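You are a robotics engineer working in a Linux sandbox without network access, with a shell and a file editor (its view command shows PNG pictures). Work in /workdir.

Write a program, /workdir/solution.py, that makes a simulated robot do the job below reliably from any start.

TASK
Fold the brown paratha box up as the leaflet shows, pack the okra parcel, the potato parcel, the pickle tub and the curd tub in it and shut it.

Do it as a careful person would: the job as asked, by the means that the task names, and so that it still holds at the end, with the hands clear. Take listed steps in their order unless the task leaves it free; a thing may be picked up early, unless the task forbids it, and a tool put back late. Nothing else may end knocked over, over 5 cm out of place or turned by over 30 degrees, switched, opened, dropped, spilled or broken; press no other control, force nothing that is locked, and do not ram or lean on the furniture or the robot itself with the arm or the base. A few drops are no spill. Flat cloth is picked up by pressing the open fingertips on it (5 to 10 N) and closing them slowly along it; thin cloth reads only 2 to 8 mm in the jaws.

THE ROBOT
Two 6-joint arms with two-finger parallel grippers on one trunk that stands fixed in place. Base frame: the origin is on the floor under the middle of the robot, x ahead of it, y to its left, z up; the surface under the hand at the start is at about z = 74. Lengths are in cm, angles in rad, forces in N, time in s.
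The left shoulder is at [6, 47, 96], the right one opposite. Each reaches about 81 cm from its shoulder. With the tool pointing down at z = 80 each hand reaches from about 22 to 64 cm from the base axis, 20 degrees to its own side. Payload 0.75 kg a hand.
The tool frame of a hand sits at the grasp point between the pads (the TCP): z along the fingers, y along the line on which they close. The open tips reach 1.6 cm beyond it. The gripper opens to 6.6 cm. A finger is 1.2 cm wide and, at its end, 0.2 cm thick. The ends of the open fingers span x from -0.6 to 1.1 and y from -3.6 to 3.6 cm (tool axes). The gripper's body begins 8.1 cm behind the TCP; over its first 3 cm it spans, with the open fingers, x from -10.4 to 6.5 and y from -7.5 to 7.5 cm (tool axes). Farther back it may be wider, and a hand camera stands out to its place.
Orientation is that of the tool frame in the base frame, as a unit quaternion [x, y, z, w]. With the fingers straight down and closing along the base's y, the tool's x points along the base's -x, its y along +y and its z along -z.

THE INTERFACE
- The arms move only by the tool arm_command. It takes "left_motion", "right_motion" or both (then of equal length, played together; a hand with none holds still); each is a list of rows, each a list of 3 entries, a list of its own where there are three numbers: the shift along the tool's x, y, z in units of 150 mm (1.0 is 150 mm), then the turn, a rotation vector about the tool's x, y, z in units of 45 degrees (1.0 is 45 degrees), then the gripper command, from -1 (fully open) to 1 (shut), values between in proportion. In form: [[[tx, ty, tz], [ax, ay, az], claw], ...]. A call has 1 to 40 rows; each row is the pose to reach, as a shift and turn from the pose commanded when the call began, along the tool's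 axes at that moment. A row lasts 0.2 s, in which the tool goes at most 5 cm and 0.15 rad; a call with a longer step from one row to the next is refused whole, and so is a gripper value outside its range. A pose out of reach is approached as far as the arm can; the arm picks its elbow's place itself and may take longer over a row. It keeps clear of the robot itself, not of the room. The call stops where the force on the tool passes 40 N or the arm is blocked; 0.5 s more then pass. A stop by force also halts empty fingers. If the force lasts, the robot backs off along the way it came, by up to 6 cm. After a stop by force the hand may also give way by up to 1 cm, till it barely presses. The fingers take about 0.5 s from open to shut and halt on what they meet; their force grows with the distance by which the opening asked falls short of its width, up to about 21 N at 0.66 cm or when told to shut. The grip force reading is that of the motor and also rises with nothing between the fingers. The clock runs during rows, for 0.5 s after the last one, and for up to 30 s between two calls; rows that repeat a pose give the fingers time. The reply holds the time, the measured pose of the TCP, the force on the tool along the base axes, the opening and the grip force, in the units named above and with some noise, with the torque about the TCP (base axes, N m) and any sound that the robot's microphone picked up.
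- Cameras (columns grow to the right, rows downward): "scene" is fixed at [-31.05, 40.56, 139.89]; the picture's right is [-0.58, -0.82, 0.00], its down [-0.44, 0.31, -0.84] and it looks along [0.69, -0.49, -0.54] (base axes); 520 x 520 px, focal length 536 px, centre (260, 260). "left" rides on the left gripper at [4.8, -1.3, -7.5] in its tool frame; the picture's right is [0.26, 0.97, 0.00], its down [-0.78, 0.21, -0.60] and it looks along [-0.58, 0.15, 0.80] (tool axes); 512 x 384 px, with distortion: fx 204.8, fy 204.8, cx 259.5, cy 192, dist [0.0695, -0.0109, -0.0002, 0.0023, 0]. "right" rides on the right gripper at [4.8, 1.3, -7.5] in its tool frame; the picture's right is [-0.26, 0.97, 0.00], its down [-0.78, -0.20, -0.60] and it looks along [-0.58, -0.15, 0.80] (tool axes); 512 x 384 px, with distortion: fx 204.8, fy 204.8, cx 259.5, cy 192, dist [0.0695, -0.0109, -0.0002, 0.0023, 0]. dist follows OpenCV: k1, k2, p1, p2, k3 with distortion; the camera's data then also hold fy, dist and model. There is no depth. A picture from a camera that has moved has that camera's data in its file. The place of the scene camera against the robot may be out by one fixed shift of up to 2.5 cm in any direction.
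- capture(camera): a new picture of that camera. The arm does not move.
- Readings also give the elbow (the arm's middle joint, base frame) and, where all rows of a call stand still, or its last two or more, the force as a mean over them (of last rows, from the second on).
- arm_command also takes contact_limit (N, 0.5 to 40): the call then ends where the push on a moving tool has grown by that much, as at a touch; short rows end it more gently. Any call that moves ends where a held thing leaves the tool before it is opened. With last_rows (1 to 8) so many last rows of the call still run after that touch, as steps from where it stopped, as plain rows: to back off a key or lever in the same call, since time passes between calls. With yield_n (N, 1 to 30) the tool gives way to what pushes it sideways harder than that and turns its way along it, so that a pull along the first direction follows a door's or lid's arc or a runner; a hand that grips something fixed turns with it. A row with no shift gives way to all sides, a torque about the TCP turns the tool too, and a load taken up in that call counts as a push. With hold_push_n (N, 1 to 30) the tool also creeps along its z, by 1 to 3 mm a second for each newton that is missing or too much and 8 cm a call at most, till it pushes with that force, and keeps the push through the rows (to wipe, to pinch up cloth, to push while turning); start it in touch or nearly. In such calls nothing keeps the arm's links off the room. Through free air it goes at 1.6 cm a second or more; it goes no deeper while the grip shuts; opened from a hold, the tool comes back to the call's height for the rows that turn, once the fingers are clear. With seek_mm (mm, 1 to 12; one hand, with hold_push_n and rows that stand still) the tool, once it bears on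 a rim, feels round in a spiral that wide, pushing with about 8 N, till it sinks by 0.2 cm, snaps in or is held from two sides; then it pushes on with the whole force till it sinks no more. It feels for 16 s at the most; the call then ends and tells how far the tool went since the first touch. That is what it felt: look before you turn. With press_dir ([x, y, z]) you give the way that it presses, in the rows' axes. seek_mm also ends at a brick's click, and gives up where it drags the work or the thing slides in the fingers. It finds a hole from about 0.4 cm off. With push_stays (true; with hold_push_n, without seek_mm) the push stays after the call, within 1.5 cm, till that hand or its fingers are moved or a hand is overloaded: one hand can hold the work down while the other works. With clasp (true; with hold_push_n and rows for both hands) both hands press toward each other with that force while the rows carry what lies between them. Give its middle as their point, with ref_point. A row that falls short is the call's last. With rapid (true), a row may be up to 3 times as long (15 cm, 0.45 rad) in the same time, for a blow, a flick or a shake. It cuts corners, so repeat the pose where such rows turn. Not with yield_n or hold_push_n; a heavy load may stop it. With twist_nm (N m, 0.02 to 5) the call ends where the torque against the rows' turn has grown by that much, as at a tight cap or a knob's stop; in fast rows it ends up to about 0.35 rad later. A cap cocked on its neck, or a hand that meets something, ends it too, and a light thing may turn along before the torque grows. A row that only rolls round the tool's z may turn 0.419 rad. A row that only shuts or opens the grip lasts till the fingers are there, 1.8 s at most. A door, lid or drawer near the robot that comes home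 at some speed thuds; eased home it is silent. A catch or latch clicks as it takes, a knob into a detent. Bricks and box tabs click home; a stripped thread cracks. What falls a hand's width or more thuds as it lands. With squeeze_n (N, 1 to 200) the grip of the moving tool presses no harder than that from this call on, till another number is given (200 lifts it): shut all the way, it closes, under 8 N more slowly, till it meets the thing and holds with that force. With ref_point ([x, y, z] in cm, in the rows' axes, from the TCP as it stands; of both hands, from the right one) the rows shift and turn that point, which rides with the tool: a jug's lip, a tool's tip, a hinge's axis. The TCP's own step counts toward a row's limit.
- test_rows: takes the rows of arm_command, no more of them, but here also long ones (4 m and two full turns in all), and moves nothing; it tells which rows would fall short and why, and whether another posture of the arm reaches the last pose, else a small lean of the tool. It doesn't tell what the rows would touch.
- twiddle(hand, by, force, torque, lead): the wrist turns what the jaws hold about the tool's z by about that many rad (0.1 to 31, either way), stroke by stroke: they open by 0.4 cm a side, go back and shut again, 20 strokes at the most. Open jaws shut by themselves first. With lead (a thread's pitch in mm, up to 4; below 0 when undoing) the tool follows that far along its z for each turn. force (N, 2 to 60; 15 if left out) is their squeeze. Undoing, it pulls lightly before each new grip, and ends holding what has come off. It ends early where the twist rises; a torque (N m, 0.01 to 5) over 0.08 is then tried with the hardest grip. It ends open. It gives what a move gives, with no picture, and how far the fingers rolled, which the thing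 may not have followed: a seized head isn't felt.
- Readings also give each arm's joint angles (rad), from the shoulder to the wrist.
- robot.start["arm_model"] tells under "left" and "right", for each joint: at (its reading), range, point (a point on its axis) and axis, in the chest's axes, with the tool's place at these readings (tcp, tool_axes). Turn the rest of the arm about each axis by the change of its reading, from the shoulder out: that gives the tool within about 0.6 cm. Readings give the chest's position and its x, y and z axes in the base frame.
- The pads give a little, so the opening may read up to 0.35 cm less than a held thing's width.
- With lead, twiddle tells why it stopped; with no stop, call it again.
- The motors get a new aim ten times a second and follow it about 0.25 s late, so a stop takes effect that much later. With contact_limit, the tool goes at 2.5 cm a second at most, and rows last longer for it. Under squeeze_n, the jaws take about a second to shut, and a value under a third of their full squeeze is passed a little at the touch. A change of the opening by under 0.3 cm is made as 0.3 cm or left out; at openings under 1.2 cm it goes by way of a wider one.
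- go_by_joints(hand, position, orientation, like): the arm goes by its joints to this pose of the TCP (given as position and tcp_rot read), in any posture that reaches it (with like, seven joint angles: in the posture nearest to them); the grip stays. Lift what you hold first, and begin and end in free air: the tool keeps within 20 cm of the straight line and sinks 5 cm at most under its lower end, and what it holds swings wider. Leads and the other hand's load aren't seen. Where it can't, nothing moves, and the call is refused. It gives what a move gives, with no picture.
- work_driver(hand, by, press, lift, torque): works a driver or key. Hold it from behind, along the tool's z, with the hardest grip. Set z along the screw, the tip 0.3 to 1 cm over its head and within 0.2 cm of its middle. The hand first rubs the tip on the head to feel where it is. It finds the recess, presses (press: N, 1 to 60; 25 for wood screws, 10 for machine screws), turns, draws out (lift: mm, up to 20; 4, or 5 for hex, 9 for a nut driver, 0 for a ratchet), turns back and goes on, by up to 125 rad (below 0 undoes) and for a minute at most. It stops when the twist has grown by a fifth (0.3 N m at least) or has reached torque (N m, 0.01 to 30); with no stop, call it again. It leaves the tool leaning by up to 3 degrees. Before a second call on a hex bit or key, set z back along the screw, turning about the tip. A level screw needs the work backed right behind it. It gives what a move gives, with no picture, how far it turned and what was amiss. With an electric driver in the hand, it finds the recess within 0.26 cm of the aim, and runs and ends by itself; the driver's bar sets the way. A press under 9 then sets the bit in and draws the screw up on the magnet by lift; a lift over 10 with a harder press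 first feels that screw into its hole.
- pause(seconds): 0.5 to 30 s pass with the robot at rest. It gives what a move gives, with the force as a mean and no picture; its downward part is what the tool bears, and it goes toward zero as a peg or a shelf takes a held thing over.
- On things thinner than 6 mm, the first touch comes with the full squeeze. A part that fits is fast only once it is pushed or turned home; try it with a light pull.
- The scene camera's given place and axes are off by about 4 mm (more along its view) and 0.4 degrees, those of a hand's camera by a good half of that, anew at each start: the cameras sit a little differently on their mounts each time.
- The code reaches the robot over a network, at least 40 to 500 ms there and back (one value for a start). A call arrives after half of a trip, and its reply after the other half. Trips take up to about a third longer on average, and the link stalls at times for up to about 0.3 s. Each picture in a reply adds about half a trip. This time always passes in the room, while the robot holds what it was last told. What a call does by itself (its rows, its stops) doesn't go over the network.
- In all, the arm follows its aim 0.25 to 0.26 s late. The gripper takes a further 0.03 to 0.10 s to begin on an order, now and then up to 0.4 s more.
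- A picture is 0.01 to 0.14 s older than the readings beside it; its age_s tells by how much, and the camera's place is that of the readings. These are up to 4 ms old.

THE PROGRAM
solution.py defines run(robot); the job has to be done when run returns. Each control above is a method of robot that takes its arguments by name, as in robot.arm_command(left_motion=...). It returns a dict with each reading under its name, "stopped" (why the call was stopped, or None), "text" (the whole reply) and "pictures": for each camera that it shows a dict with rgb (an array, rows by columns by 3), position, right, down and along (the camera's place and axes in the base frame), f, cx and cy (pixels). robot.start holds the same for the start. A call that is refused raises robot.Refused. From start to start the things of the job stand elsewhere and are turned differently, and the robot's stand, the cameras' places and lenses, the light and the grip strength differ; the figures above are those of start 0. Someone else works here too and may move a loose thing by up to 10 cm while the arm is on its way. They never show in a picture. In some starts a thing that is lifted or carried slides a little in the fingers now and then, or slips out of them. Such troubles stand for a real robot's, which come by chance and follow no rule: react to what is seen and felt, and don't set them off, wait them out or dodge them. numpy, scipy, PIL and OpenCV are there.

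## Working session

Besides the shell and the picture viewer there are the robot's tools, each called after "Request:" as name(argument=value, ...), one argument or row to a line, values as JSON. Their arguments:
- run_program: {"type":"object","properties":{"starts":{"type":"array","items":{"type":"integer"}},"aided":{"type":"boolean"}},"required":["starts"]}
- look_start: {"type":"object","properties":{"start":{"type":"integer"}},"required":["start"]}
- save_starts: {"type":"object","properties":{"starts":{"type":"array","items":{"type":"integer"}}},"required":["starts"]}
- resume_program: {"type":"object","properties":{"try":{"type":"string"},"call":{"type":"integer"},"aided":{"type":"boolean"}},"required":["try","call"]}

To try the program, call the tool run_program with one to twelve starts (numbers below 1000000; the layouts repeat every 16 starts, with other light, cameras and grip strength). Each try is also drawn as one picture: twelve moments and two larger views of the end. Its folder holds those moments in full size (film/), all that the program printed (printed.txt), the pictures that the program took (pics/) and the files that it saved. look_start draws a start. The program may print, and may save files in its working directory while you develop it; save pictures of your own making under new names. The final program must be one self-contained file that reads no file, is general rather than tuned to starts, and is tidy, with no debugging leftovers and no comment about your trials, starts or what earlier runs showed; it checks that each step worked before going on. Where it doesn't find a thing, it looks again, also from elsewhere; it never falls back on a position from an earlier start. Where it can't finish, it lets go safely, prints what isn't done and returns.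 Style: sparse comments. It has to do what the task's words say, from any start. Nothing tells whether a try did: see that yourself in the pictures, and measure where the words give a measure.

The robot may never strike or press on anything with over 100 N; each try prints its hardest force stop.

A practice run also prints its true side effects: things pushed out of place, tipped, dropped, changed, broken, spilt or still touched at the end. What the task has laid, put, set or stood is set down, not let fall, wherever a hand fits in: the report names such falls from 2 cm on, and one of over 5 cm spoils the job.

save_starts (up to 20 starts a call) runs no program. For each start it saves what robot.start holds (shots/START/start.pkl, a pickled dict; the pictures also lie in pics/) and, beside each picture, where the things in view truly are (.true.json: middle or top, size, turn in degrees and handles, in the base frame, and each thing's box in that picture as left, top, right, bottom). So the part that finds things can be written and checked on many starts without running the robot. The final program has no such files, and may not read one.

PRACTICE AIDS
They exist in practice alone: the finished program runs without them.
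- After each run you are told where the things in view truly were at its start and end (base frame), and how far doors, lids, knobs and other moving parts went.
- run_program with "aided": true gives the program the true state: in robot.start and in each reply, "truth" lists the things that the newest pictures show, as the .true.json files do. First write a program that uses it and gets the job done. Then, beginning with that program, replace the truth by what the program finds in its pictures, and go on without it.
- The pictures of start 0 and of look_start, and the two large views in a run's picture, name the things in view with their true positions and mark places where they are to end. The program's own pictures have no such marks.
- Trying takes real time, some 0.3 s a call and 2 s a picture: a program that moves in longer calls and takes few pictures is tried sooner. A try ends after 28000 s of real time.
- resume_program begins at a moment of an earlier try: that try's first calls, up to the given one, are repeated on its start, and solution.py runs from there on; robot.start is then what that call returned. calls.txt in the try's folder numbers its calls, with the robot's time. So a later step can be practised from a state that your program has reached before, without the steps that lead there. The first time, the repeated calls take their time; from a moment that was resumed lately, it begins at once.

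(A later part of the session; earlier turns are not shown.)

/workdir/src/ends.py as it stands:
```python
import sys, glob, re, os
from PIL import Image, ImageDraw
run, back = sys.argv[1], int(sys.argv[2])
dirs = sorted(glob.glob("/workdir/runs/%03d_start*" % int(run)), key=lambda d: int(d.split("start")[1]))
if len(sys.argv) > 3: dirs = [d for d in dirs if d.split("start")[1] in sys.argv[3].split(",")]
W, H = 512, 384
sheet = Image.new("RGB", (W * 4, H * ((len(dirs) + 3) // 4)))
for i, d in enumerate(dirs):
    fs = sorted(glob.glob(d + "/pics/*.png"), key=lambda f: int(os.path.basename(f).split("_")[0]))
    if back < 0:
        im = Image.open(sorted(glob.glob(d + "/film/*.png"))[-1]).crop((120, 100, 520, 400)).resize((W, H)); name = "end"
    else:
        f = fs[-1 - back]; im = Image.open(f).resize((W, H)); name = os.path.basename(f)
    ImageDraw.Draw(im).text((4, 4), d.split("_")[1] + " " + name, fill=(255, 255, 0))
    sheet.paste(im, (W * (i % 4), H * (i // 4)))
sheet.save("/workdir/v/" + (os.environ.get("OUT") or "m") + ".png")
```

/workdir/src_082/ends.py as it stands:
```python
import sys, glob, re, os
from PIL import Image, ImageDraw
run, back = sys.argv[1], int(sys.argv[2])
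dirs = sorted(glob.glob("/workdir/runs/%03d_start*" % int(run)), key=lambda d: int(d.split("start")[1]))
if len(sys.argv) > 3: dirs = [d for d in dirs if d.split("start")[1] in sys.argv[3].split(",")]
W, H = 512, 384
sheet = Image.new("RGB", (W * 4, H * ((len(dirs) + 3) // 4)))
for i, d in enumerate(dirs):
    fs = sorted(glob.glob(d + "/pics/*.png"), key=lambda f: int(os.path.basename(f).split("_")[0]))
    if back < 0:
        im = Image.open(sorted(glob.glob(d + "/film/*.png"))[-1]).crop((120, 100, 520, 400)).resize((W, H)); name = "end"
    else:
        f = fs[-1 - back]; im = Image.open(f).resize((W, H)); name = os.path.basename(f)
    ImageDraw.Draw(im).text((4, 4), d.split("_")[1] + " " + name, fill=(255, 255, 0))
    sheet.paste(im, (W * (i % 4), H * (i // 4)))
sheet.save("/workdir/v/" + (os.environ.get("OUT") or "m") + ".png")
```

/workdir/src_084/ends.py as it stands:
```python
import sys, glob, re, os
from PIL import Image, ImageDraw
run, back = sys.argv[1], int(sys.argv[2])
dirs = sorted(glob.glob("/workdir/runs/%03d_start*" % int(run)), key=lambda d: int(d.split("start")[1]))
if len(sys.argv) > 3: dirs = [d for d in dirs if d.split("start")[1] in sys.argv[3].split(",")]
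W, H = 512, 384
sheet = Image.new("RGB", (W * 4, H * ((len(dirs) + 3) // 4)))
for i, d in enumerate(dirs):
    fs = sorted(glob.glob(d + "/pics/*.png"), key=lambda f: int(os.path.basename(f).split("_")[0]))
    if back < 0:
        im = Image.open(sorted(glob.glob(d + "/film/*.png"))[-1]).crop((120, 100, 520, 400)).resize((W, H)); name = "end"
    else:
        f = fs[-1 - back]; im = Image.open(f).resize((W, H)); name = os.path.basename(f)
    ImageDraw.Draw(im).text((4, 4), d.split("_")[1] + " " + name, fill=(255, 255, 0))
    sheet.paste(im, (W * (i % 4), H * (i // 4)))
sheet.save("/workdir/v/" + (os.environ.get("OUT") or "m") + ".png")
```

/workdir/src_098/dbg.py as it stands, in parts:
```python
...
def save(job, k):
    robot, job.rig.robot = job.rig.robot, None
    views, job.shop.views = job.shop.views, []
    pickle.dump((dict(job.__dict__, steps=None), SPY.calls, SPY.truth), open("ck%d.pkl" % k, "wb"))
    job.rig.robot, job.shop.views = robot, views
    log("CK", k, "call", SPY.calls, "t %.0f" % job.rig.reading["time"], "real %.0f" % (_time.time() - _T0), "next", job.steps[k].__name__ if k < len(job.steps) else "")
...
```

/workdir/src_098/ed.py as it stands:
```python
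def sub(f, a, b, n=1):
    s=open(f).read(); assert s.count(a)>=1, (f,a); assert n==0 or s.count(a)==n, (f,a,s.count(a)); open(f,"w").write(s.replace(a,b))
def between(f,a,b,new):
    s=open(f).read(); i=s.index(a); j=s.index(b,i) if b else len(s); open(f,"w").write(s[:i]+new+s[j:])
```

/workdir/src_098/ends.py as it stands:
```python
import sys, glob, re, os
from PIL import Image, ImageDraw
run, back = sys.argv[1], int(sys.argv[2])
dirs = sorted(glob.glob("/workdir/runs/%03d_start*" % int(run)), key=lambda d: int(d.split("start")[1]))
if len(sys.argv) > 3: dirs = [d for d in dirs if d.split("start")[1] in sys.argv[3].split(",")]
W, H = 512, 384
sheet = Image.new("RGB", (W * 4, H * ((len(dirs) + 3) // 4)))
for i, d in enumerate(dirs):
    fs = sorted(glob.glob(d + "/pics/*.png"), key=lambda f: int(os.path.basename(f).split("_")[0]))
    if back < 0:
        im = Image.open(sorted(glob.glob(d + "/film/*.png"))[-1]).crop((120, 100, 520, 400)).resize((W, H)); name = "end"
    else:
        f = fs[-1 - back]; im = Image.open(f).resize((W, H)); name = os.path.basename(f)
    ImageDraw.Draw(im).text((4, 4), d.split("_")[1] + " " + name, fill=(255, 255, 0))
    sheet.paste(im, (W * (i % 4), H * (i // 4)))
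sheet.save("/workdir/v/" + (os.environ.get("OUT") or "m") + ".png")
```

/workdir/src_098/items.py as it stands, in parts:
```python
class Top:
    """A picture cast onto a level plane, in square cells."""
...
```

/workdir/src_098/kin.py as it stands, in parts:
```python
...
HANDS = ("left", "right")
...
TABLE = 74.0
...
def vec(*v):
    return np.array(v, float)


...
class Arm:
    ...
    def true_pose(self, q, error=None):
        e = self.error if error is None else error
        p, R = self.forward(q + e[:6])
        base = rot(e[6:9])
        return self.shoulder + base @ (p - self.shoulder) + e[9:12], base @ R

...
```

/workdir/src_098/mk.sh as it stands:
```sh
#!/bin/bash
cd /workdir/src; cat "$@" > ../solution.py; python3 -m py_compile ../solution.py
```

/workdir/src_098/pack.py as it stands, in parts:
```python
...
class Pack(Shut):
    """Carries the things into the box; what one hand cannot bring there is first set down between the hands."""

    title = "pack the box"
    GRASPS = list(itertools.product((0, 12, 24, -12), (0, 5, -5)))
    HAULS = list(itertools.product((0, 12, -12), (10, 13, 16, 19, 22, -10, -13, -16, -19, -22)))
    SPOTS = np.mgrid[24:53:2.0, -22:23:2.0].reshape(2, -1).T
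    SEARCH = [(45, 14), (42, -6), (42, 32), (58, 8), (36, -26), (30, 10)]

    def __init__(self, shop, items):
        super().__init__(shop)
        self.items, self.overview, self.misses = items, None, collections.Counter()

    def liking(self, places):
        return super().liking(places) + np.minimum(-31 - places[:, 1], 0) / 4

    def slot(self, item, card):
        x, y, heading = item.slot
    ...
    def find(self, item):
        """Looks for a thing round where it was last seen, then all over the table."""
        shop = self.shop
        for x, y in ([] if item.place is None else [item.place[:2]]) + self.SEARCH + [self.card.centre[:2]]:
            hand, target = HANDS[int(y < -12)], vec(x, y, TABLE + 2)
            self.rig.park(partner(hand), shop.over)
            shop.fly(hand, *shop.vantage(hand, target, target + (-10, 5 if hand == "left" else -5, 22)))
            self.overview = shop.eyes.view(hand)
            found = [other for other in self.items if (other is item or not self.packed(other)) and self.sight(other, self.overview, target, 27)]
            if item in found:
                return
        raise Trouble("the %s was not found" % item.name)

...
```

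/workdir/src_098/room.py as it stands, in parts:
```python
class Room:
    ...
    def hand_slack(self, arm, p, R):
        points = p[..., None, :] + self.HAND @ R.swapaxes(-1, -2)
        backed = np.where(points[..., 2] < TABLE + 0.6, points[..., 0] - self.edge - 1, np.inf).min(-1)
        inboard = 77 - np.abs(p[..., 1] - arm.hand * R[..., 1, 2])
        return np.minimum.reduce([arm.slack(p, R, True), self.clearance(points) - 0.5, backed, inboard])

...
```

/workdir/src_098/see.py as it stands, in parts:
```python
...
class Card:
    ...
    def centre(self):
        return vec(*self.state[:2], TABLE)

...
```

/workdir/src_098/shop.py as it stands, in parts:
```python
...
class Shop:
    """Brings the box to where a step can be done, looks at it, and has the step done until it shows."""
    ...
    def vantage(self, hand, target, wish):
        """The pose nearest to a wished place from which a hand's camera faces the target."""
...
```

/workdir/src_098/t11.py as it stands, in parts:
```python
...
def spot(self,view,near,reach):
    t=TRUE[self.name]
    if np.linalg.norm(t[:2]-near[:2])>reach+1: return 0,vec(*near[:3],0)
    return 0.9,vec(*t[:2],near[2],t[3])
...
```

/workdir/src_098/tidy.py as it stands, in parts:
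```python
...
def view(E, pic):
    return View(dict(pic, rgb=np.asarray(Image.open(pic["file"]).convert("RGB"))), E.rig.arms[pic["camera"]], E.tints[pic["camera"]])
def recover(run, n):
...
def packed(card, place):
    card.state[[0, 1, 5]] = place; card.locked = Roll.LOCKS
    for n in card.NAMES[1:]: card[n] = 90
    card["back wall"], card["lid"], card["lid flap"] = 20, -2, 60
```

View /workdir/v/m.png

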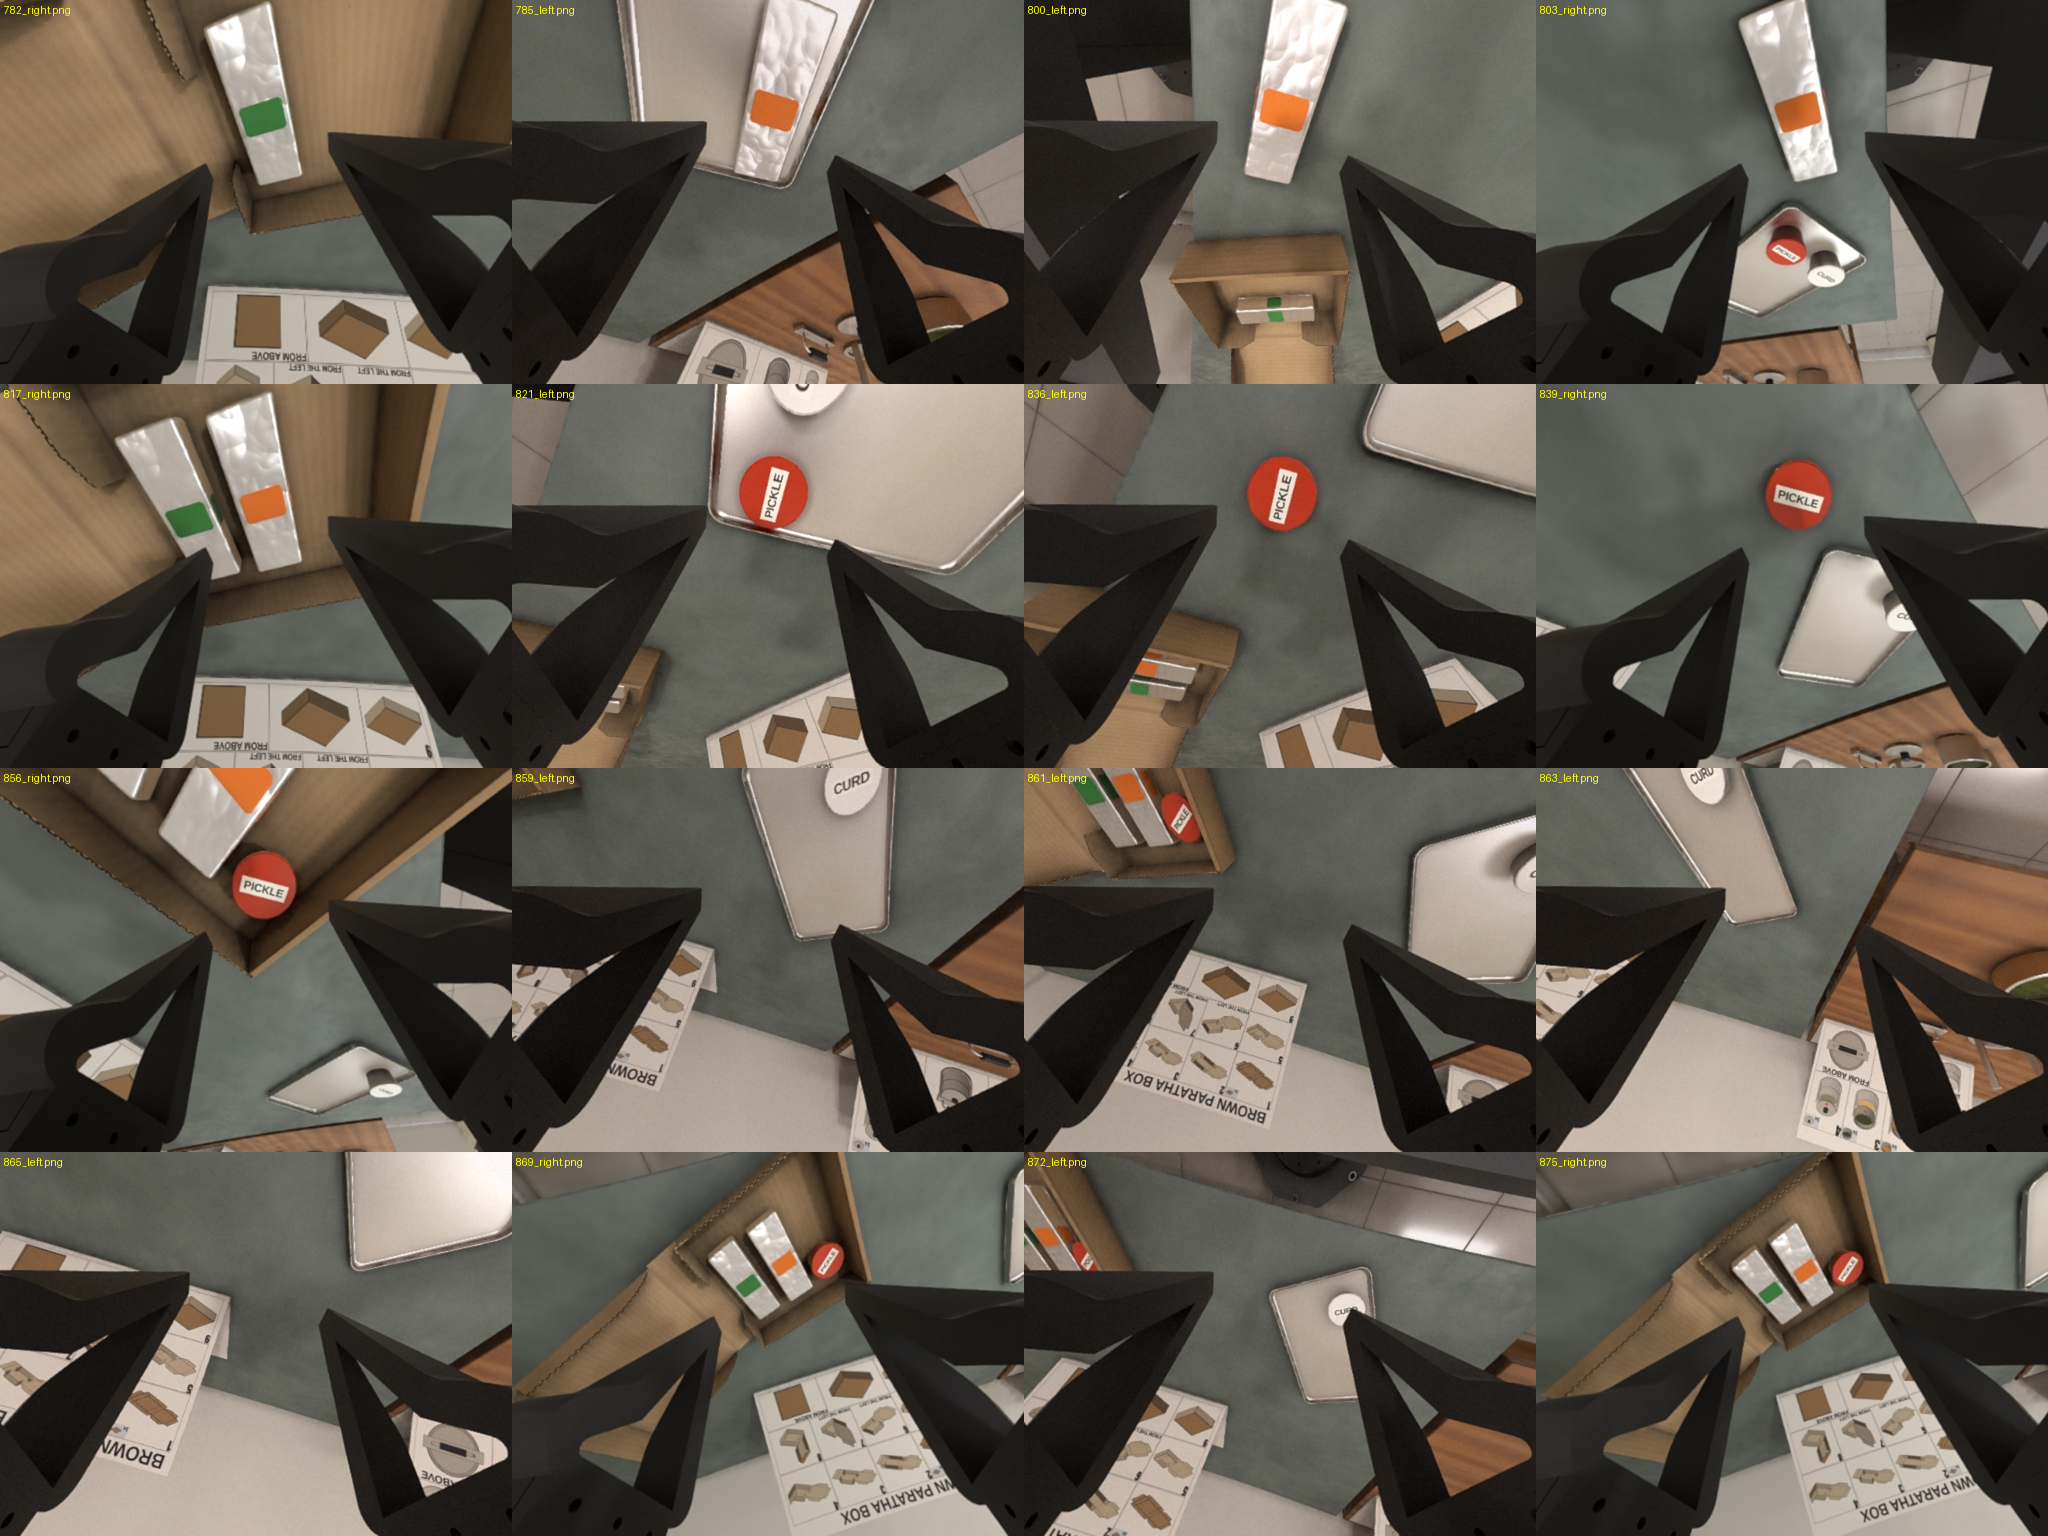

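```bash
cd /workdir; sed -n '/^class View/,$p' src/see.py; cat runs/098_start315/pics/859_left.json; ls src/probes; cat src/u7.py | head -40; ls v/*.pkl; nproc
```

```text
class View:
    """A picture of a hand's camera, rid of its distortion, with the camera's true place."""

    FINGERS = ([(194, 166), (200, 180), (160, 383), (0, 383), (0, 246)], [(328, 132), (511, 138), (511, 383), (462, 383), (328, 150)])

    def __init__(self, picture, arm, tints):
        self.arm, self.joints = arm, picture["joints"]
        u, _, vt = np.linalg.svd(np.column_stack([picture["right"], picture["down"], picture["along"]]))
        self.read = np.array(picture["position"], float), u @ vt
        self.place()
        self.focal, self.middle = vec(picture["f"], picture["fy"]), vec(picture["cx"], picture["cy"])
        K = np.array([[self.focal[0], 0, self.middle[0]], [0, self.focal[1], self.middle[1]], [0, 0, 1]])
        raw = np.asarray(picture["rgb"], np.uint8)
        maps = cv2.initUndistortRectifyMap(K, np.array(picture["dist"], float), None, K, raw.shape[1::-1], cv2.CV_32FC1)
        self.rgb = cv2.remap(raw, *maps, cv2.INTER_CUBIC, borderMode=cv2.BORDER_REPLICATE)
        clear = np.ones(raw.shape[:2], np.uint8)
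        for finger in np.array(self.FINGERS):
            cv2.fillPoly(clear, [finger if picture["camera"] == "right" else finger * (-1, 1) + (516, 0)], 0)
        clear = self.open = cv2.remap(cv2.erode(clear, np.ones((21, 21))), *maps, cv2.INTER_NEAREST)

        logs = np.log(cv2.GaussianBlur(self.rgb.astype(np.float32), (0, 0), 0.8) + 4)
        light, red, yellow = logs.mean(2), logs[..., 0] - logs[..., 1], logs[..., 1] - logs[..., 2]
        lit = (clear > 0) & (light > 3.7)
        tints += np.histogram2d(red[lit], yellow[lit], 100, [(-0.3, 0.7)] * 2)[0]
        counts = cv2.GaussianBlur(tints, (0, 0), 2)
        tint = np.add(np.unravel_index((counts[25:, 22:] * counts[:-25, :-22]).argmax(), (75, 78)), (25.5, 22.5)) / 100 - 0.3
        red, yellow = red - float(tint[0]), yellow - float(tint[1])
        warmth = red + yellow
        card = (warmth > -0.2) & (warmth < 0.55) & (np.abs(red - 0.7 * yellow) < 0.14)
        light -= np.median(light[card & lit]) if (card & lit).sum() > 2000 else np.median(light[lit]) + 0.15
        dark = cv2.morphologyEx(np.uint8(light < -1.0), cv2.MORPH_OPEN, np.ones((7, 7)))
        self.clear = np.int8(cv2.erode(clear, np.ones((5, 5)), borderValue=0) > cv2.dilate(dark, np.ones((11, 11))))
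        self.evidence = np.where(card, self.clear, -self.clear)
        off = np.hypot(*(cv2.GaussianBlur(c, (0, 0), 1) for c in (red + 0.25, yellow + 0.22)))
        self.bare = self.clear * (off < 0.06) * (light < 0.4)

        near = cv2.dilate(cv2.medianBlur(np.uint8(card), 3), np.ones((5, 5))) * np.float32(self.clear)
        slopes = [[cv2.Sobel(c, cv2.CV_32F, *d, scale=0.125) for d in ((1, 0), (0, 1))] for c in (light, 1.2 * warmth)]
        self.tensor = [cv2.GaussianBlur(sum(s[i] * s[j] for s in slopes), (0, 0), 0.9) * near for i, j in ((0, 0), (0, 1), (1, 1))]
        self.colours = light, red, yellow

    def overlook(self, points):
        """What stands within the outline of these points may hide card."""
        pixels = self.project(points)
        if pixels.min() > -1e3:
            outline = cv2.fillConvexPoly(np.zeros_like(self.evidence), cv2.convexHull(np.int32(pixels)), 1)
            self.evidence = np.maximum(self.evidence, outline - 1)

    def slim(self):
        """Keeps only what the map of the table is made of."""
        self.rgb = self.tensor = self.colours = None

    def place(self, error=None):
        self.p, self.R = self.arm.camera(self.joints, *self.read, error)

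    def project(self, points):
        q = (points - self.p) @ self.R
        return np.where(q[..., 2:] > 1, q[..., :2] / np.maximum(q[..., 2:], 1) * self.focal + self.middle, -1e3)

    def cast(self, pixels, height):
        """Where the rays through these pixels meet a level plane."""
        flat = (np.asarray(pixels, float) - self.middle) / self.focal
        rays = np.concatenate([flat, np.ones_like(flat[..., :1])], -1) @ self.R.T
        return self.p + rays * (height - self.p[2]) / np.minimum(rays[..., 2:], -1e-3)

    @staticmethod
    def sample(image, pixels):
        return map_coordinates(image, [pixels[..., 1], pixels[..., 0]], np.float32, order=1)

    def card_at(self, points):
        """1 where card is seen, -1 where something else is, and 0 where the robot is in the way."""
        return self.sample(self.evidence, self.project(points)) * (points[..., 0] > TRUNK + 0.5)

    def edge_maps(self, count):
        """For each of some directions, how much each pixel speaks for an edge across it nearby."""
        maps = []
        for x, y in map(polar, np.arange(count) * 180 / count):
            power = np.float32(x * x * self.tensor[0] + 2 * x * y * self.tensor[1] + y * y * self.tensor[2])
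            edge = cv2.GaussianBlur(cv2.dilate(power / (power + 0.04 ** 2), np.ones((3, 3))), (0, 0), 1.5)
            maps.append((edge - 0.35) * self.clear)
        return np.array(maps)

    def edge_profile(self, pixels, normals, offsets):
        along = pixels[:, None] + offsets[:, None] * normals[:, None]
        xx, xy, yy = (self.sample(image, along) for image in self.tensor)
        x, y = normals[:, :1], normals[:, 1:]
        return np.sqrt(np.maximum(x * x * xx + 2 * x * y * xy + y * y * yy, 0))
{"position": [28.78, 19.26, 104.59], "right": [-0.1577, 0.9598, -0.2323], "down": [0.6246, 0.2791, 0.7294], "along": [0.7649, -0.03, -0.6435], "f": 204.8, "cx": 259.5, "cy": 192.0, "fy": 204.8, "dist": [0.0695, -0.0109, -0.0002, 0.0023, 0], "model": "radial", "age_s": 0.091}body.py
guard.py
guard2.py
hook.py
hook2.py
pick1.py
pick2.py
shut.py
stuck.py
swing.py
upset.py
from tidy import *
rig, E, P, room = recover(93, 307); card = E.card; K = {p["k"]: p for p in P}
packed(card, (33.3, -19.8, -0.37)); card["back wall"] = card["lid"] = card["lid flap"] = 0
card["left back ear"] = card["right back ear"] = 69; card["left lid wing"] = card["right lid wing"] = 0
for k in (595, 609, 611, 635, 637):
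    v = view(E, K[k]); share = card.track([v], {"left lid wing": (0, 111)}); show(card, k, "%.2f" % share, K[k]["joints"], rig.arms["right"].forward(K[k]["joints"])[0])
pickle.dump(card.state, open("/tmp/c307.pkl", "wb"))
print(rig.arms["right"].range.T)
shop = Shop(rig, E, room)
w = Fold(shop, "left lid wing", (9.24, -26.5), (1, 0), 1, 4.52, 174, 88, (0, 2, -2))
b, s, m = shop.rate(w, card.place[None]); print(w.options[b[0]], s, m)
for opt in w.options[:9:3]:
    print(opt)
    for h, p, R in w.poses(card, *opt):
        a = rig.arms[h]; q = a.joints_for(p, R)[0]; print("  ", p, q, "slack %.1f trunk %.1f" % (a.slack(p, R, True), a.off_trunk(p, R)))
v/c307.pkl
v/rec85_212.pkl
v/rec85_777778.pkl
v/rec93_307.pkl
2
```

```bash
cd /workdir/src; cat tidy.py; cat lib.py | head -40; cat > cov.py <<'EOF'
from tidy import *
rig, E, P, room = recover(93, 307); card = E.card; K = {p["k"]: p for p in P}
packed(card, (35, -26, 0.33)); shop = Shop(rig, E, room)
base = {}
for p in P:
    h = p["camera"] if "camera" in p else p["pic"]["camera"]
    if h not in base: base[h] = view(E, p)
def cover(x, y):
    hand, target = HANDS[int(y < -12)], vec(x, y, TABLE + 2)
    p, R = shop.vantage(hand, target, target + (-10, 5 if hand == "left" else -5, 22))
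    v = copy.copy(base[hand]); p0, R0 = v.arm.true_pose(v.joints)
    v.p, v.R = p + R @ R0.T @ (v.p - p0), R @ R0.T @ v.R
    top = Top(v, vec(40, 0, 77.2), 60, 0.5)
    ok = cv2.erode(np.uint8(top.seen > 0.5), cv2.getStructuringElement(cv2.MORPH_ELLIPSE, (13, 13))) > 0
    ok &= np.abs(top.points - target)[..., :2].max(-1) < 27
    ok &= np.linalg.norm(top.points - v.p, axis=-1) < 36
    return ok, top.points, room.hand_slack(rig.arms[hand], p, R), p
def table(places):
    C = [cover(*xy) for xy in places]; n = sum(c[0].astype(int) for c in C); pts = C[0][1]
    print("slack", [round(float(c[2]), 1) for c in C])
    for x in range(64, 19, -2):
        print("%3d " % x + "".join(str(min(9, n[int((x + 20) * 2), int((y + 60) * 2)])).replace("0", ".") for y in range(44, -50, -2)))
    print("    y from 44 (left) to -48 in steps of 2")
table(Pack.SEARCH + [(35, -26)])
table(list(itertools.product((37, 45, 53, 29, 61), (22, 6, 36, -10, -26))))
EOF
timeout 200 python3 cov.py
```

```text
"""Rebuilds the program's views of a tidy run from its saved pictures."""
from lib import *
from PIL import Image
class Ghost:
    def __init__(s, n): s.start = pickle.load(open(f"/workdir/shots/{n}/start.pkl", "rb"))
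def axes_of(p):
    u, _, vt = np.linalg.svd(np.column_stack([p["right"], p["down"], p["along"]])); return u @ vt
def pictures(run, n, rig):
    mounts = {}
    for h in HANDS:
        pic = rig.robot.start["pictures"][h]; p, R = rig.arms[h].forward(np.array(rig.robot.start[h + "_joint angles"])[Arm.USED])
        mounts[h] = R.T @ (np.array(pic["position"]) - p), R.T @ axes_of(pic)
    fs = sorted(glob.glob(f"/workdir/runs/{run:03d}_start{n}/pics/*t.png"), key=lambda f: int(os.path.basename(f).split("_")[0]))
    out = []
    for f in fs:
        k, h = os.path.basename(f)[:-4].split("_")
        if int(k) == 0: continue
        pic = json.load(open(f[:-3] + "json")); R = axes_of(pic) @ mounts[h][1].T
        pic.update(file=f, k=int(k), camera=h, joints=rig.arms[h].inverse(np.array(pic["position"]) - R @ mounts[h][0], R)[0])
        out.append(pic)
    return out
def view(E, pic):
    return View(dict(pic, rgb=np.asarray(Image.open(pic["file"]).convert("RGB"))), E.rig.arms[pic["camera"]], E.tints[pic["camera"]])
def recover(run, n):
    cache = f"/workdir/v/rec{run}_{n}.pkl"
    rig = Rig(Ghost(n)); E = Eyes(rig); P = pictures(run, n, rig)
    if os.path.exists(cache):
        errors, E.tints, E.card.state, edge, dist = pickle.load(open(cache, "rb"))
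        for h in HANDS: rig.arms[h].error = errors[h]
    else:
        E.card.state[:2] = 38, -20
        E.card.state = E.card.search([view(E, p) for p in P[:2]], E.card.state, 70, 35)
        S, V = [], []
        for p in P[2:20]:
            V.append(view(E, p)); s = E.sighting(V[-1])
            if s and E.adjust(S + [s]): S.append(s)
        for v in V: v.place()
        room = Room(V, E.card); edge, dist = room.edge, room.distance
        for p in P[20:-16]: view(E, p)
        print("calibrated", len(S), E.card.place)
        pickle.dump(({h: rig.arms[h].error for h in HANDS}, E.tints, E.card.state, edge, dist), open(cache, "wb"))
    room = Room.__new__(Room); room.edge, room.distance = edge, dist
    return rig, E, P, room
def show(card, *tag):
    print(*tag, card.place * (1, 1, 57.3), " ".join("%s=%.0f" % ("".join(w[0] for w in n.split()), card[n]) for n in card.NAMES[1:] if n not in card.locked))
def packed(card, place):
    card.state[[0, 1, 5]] = place; card.locked = Roll.LOCKS
    for n in card.NAMES[1:]: card[n] = 90
    card["back wall"], card["lid"], card["lid flap"] = 20, -2, 60
"""Offline harness."""
import os, sys, pickle, glob, time, json
D = os.path.dirname(os.path.abspath(__file__))
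for _f in os.environ.get("PARTS", "kin.py rig.py see.py eyes.py room.py shop.py works.py items.py pack.py job.py").split():
    if os.path.exists(f"{D}/{_f}"): exec(compile(open(f"{D}/{_f}").read(), _f, "exec"))
np.set_printoptions(precision=2, suppress=True, linewidth=200)
def start(i): return pickle.load(open(f"/workdir/shots/{i % 16}/start.pkl", "rb"))
class Fake:
    def __init__(s, i): s.start = start(i)
def load(f):
    d = pickle.load(open(f, "rb"))
    if d["pic"]["rgb"].ndim < 3: d["pic"]["rgb"] = cv2.imdecode(d["pic"]["rgb"], 1)
    return d
def true_state(card, T):
    b = T["brown paratha box"]; s = np.zeros(len(card.state))
    s[:2] = b["centre"][:2]; s[5] = wrap(math.radians(b["yaw"] + 180))
    for n in card.NAMES[1:]:
        if n in T: s[card.index(n)] = math.radians(T[n].get("now", 0))
    return s
def replay(run, i, last=20):
    fs = sorted(glob.glob(f"/workdir/runs/{run:03d}_start{i}/p*.pkl"))[:last]
    ds = [load(f) for f in fs]
    rig = Rig(Fake(i)); E = Eyes(rig)
    for h in HANDS: rig.arms[h].error = ds[-1]["error"][h]
    E.card.state = ds[-1]["state"]
    V = [View(d["pic"], rig.arms[d["pic"]["camera"]], E.tints[d["pic"]["camera"]]) for d in ds if d["pic"]["camera"] in HANDS]
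    return rig, E, V, ds[-1]["truth"]
def view_of(f, i):
    d = load(f); h = d["pic"]["camera"]; arm = Arm(h, start(i)); arm.error = d["error"][h]
    return View(d["pic"], arm, d["tints"].astype(float)), d
def draw(card, view, state=None, scale=1.5, extra=()):
    im = cv2.resize(view.rgb[:, :, ::-1] * (0.6 + 0.4 * view.clear[..., None]), None, fx=scale, fy=scale, interpolation=cv2.INTER_CUBIC).clip(0, 255).astype(np.uint8)
    for s, col in [(card.state if state is None else state, (0, 255, 0))] + [(e, (0, 0, 255)) for e in extra]:
        for q in card.outline_in(view, s)[1]: cv2.circle(im, tuple(int(v) for v in np.round((q + .5) * scale - .5)), 1, col, -1)
    return im[::-1, ::-1].copy()
def sheet(ims, cols, out="/workdir/v/m.png"):
    ims = list(ims) + [ims[0] * 0] * (-len(ims) % cols)
    cv2.imwrite(out, np.vstack([np.hstack(ims[i:i + cols]) for i in range(0, len(ims), cols)]))
slack [8.5, 5.9, 5.4, 7.6, 3.6, 1.7, 2.6]
 64 ...............11111...........................
 62 ...............111111..........................
 60 ...............111111..........................
 58 ..............11111111.........................
 56 ......1111111111111111111......................
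 54 .....111111111111111111111.....................
 52 .....111111122211111111111.....................
 50 ......11111122222211111........................
 48 ...1111111112222221...11111....................
 46 ...111111112211111....111111...................
 44 ...122111.111111111111111111......122222.......
 42 ..122222221112222221122111111....222222........
 40 11222222222223333333222111111111.222222........
 38 111222222222333333322221111111111222222........
 36 1111222222223333332111111111121112222221.......
 34 11111222222111222221111111112322222222222111122
 32 1111112.......122221111111..2222222222222222222
 30 1.............112222...11..12222222222222222222
 28 ....111111111111111111111....112222222222222222
 26 ....1111111111111111111111........1122222222222
 24 .....11111111111111111111..............1112222.
 22 ......111111111111111..........................
 20 .......11111111................................
    y from 44 (left) to -48 in steps of 2
slack [4.5, 1.1, 4.3, 1.0, 4.6, 8.3, 8.8, 4.7, 2.2, 7.9, 8.8, 9.8, 4.7, 2.5, 8.3, 4.7, 1.0, 4.5, 1.0, 1.1, 10.0, 4.3, 4.0, 2.3, 9.3]
 64 .111111.111111..111112111111.....111111........
 62 11111111111111.111111111111111...1111111.......
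 60 23221122443111223321111333111221111111111....11
 58 23333333444433223332332333322332112222211111111
 56 23333343444433223333332333323333322222211111111
 54 33333334444433233343332333323332222222221111111
 52 45443343665333334543333344322322222222222111122
 50 35444444555544335443443344433322112222322222221
 48 23433343445433223443332244423322122222211111211
 46 44444435555543234443332334323321122333331111111
 44 56555564776554334543333333322332243333322111122
 42 46555565667766455453343345533422233222433222221
 40 34544454567655444454433345545522233233322222211
 38 34444435677654344454443455545322233233322222221
 36 45444434777754335654443344444322232333333222222
 34 35444435666653344554443343333222223222333332221
 32 23433323446553444454334233333223333222222111211
 30 23333323444433344443343333322333333222221111111
 28 44333323444432334443322333332222223222211111111
 26 2333333223332233344333333222122222211111111111.
 24 222222222222222333422221122211222222111........
 22 2222222222111112322222222221111121111111.......
 20 2222221111111...112222222221.....111111111.....
    y from 44 (left) to -48 in steps of 2
```

```bash
cd /workdir/src; PYTHONPATH=.:$PYTHONPATH python3 - <<'EOF'
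from ed import *
sub("pack.py", """    SEARCH = [(45, 14), (42, -6), (42, 32), (58, 8), (36, -26), (30, 10)]
""", """    SEARCH = [(45, 14), (42, -6), (42, 32), (58, 8), (36, -26), (30, 10)]
    SWEEP = list(itertools.product((37, 45, 53, 29, 60), (22, 6, 36, -10, -26)))
""")
sub("pack.py", '''        """Looks for a thing round where it was last seen, then all over the table."""''',
 '''        """Looks for a thing round where it was last seen, then over the table, and at last in views that overlap."""''')
sub("pack.py", "self.SEARCH + [self.card.centre[:2]]:", "self.SEARCH + [self.card.centre[:2]] + self.SWEEP:")
EOF
diff pack.py ../src_098/pack.py
# offline: force the curd to stay unseen, so that the whole sweep is flown
sed -e 's/    if np.linalg.norm(t\[:2\]-near\[:2\])>reach+1: return/    if np.linalg.norm(t[:2]-near[:2])>reach+1 or (self.name=="curd tub" and reach>20 and near[0]!=60): return/' t11.py > t11b.py
timeout 100 python3 t11b.py 11 | tail -8
./mk.sh kin.py rig.py see.py eyes.py room.py shop.py works.py items.py pack.py job.py main.py; cp ../solution.py ../final_099.py; diff ../solution.py ../final_098.py; grep -n "open(\|pickle\.\|log(" ../solution.py | grep -v "np.log"
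```

```text
140d139
<     SWEEP = list(itertools.product((37, 45, 53, 29, 60), (22, 6, 36, -10, -26)))
269c268
<         """Looks for a thing round where it was last seen, then over the table, and at last in views that overlap."""
---
>         """Looks for a thing round where it was last seen, then all over the table."""
271c270
<         for x, y in ([] if item.place is None else [item.place[:2]]) + self.SEARCH + [self.card.centre[:2]] + self.SWEEP:
---
>         for x, y in ([] if item.place is None else [item.place[:2]]) + self.SEARCH + [self.card.centre[:2]]:
      route okra parcel right (0, 0) [ 30.     0.    74.   180.01] [ 36.99 -31.45  74.2  110.06] 0.0s
      route potato parcel left (0, 0) [ 43.3   27.4   74.4  121.01] [30.  0. 74.  0.] 0.2s
      route potato parcel right (0, 0) [ 30.     0.    74.   180.01] [ 34.98 -25.95  74.2  110.06] 0.1s
      route pickle tub left (0, 0) [ 36.1   15.2   74.4  390.03] [32.  4. 74. 30.] 0.3s
      route pickle tub right (0, 0) [ 32.     4.    74.   150.01] [ 36.59 -19.56  74.2  170.07] 0.0s
      route curd tub left (0, 0) [ 32.5   21.5   74.4  390.03] [32.  4. 74. 30.] 0.2s
      route curd tub right (0, 0) [ 32.     4.    74.   150.01] [ 29.64 -22.1   74.2  170.07] 0.0s
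   sides 130/694/22 ears 48/370/8 inner_wall 48/263/9 front_wall 31/164/7 roll 44/188/5 lid_flaps 124/701/21 back_ears 23/162/5 back_wall 16/112/3 pack 145/897/47 shut 20/203/5
1903d1902
<     SWEEP = list(itertools.product((37, 45, 53, 29, 60), (22, 6, 36, -10, -26)))
2032c2031
<         """Looks for a thing round where it was last seen, then over the table, and at last in views that overlap."""
---
>         """Looks for a thing round where it was last seen, then all over the table."""
2034c2033
<         for x, y in ([] if item.place is None else [item.place[:2]]) + self.SEARCH + [self.card.centre[:2]] + self.SWEEP:
---
>         for x, y in ([] if item.place is None else [item.place[:2]]) + self.SEARCH + [self.card.centre[:2]]:
```

```bash
cd /workdir; OUT=m python3 src/ends.py 098 1; OUT=m2 python3 src/ends.py 098 4; python3 -c "
from PIL import Image
for n in ('m','m2'):
    im=Image.open(f'/workdir/v/{n}.png'); print(im.size); im.thumbnail((1600,1600)); im.save(f'/workdir/v/{n}_s.png')"
```

```text
(2048, 1152)
(2048, 1152)
```

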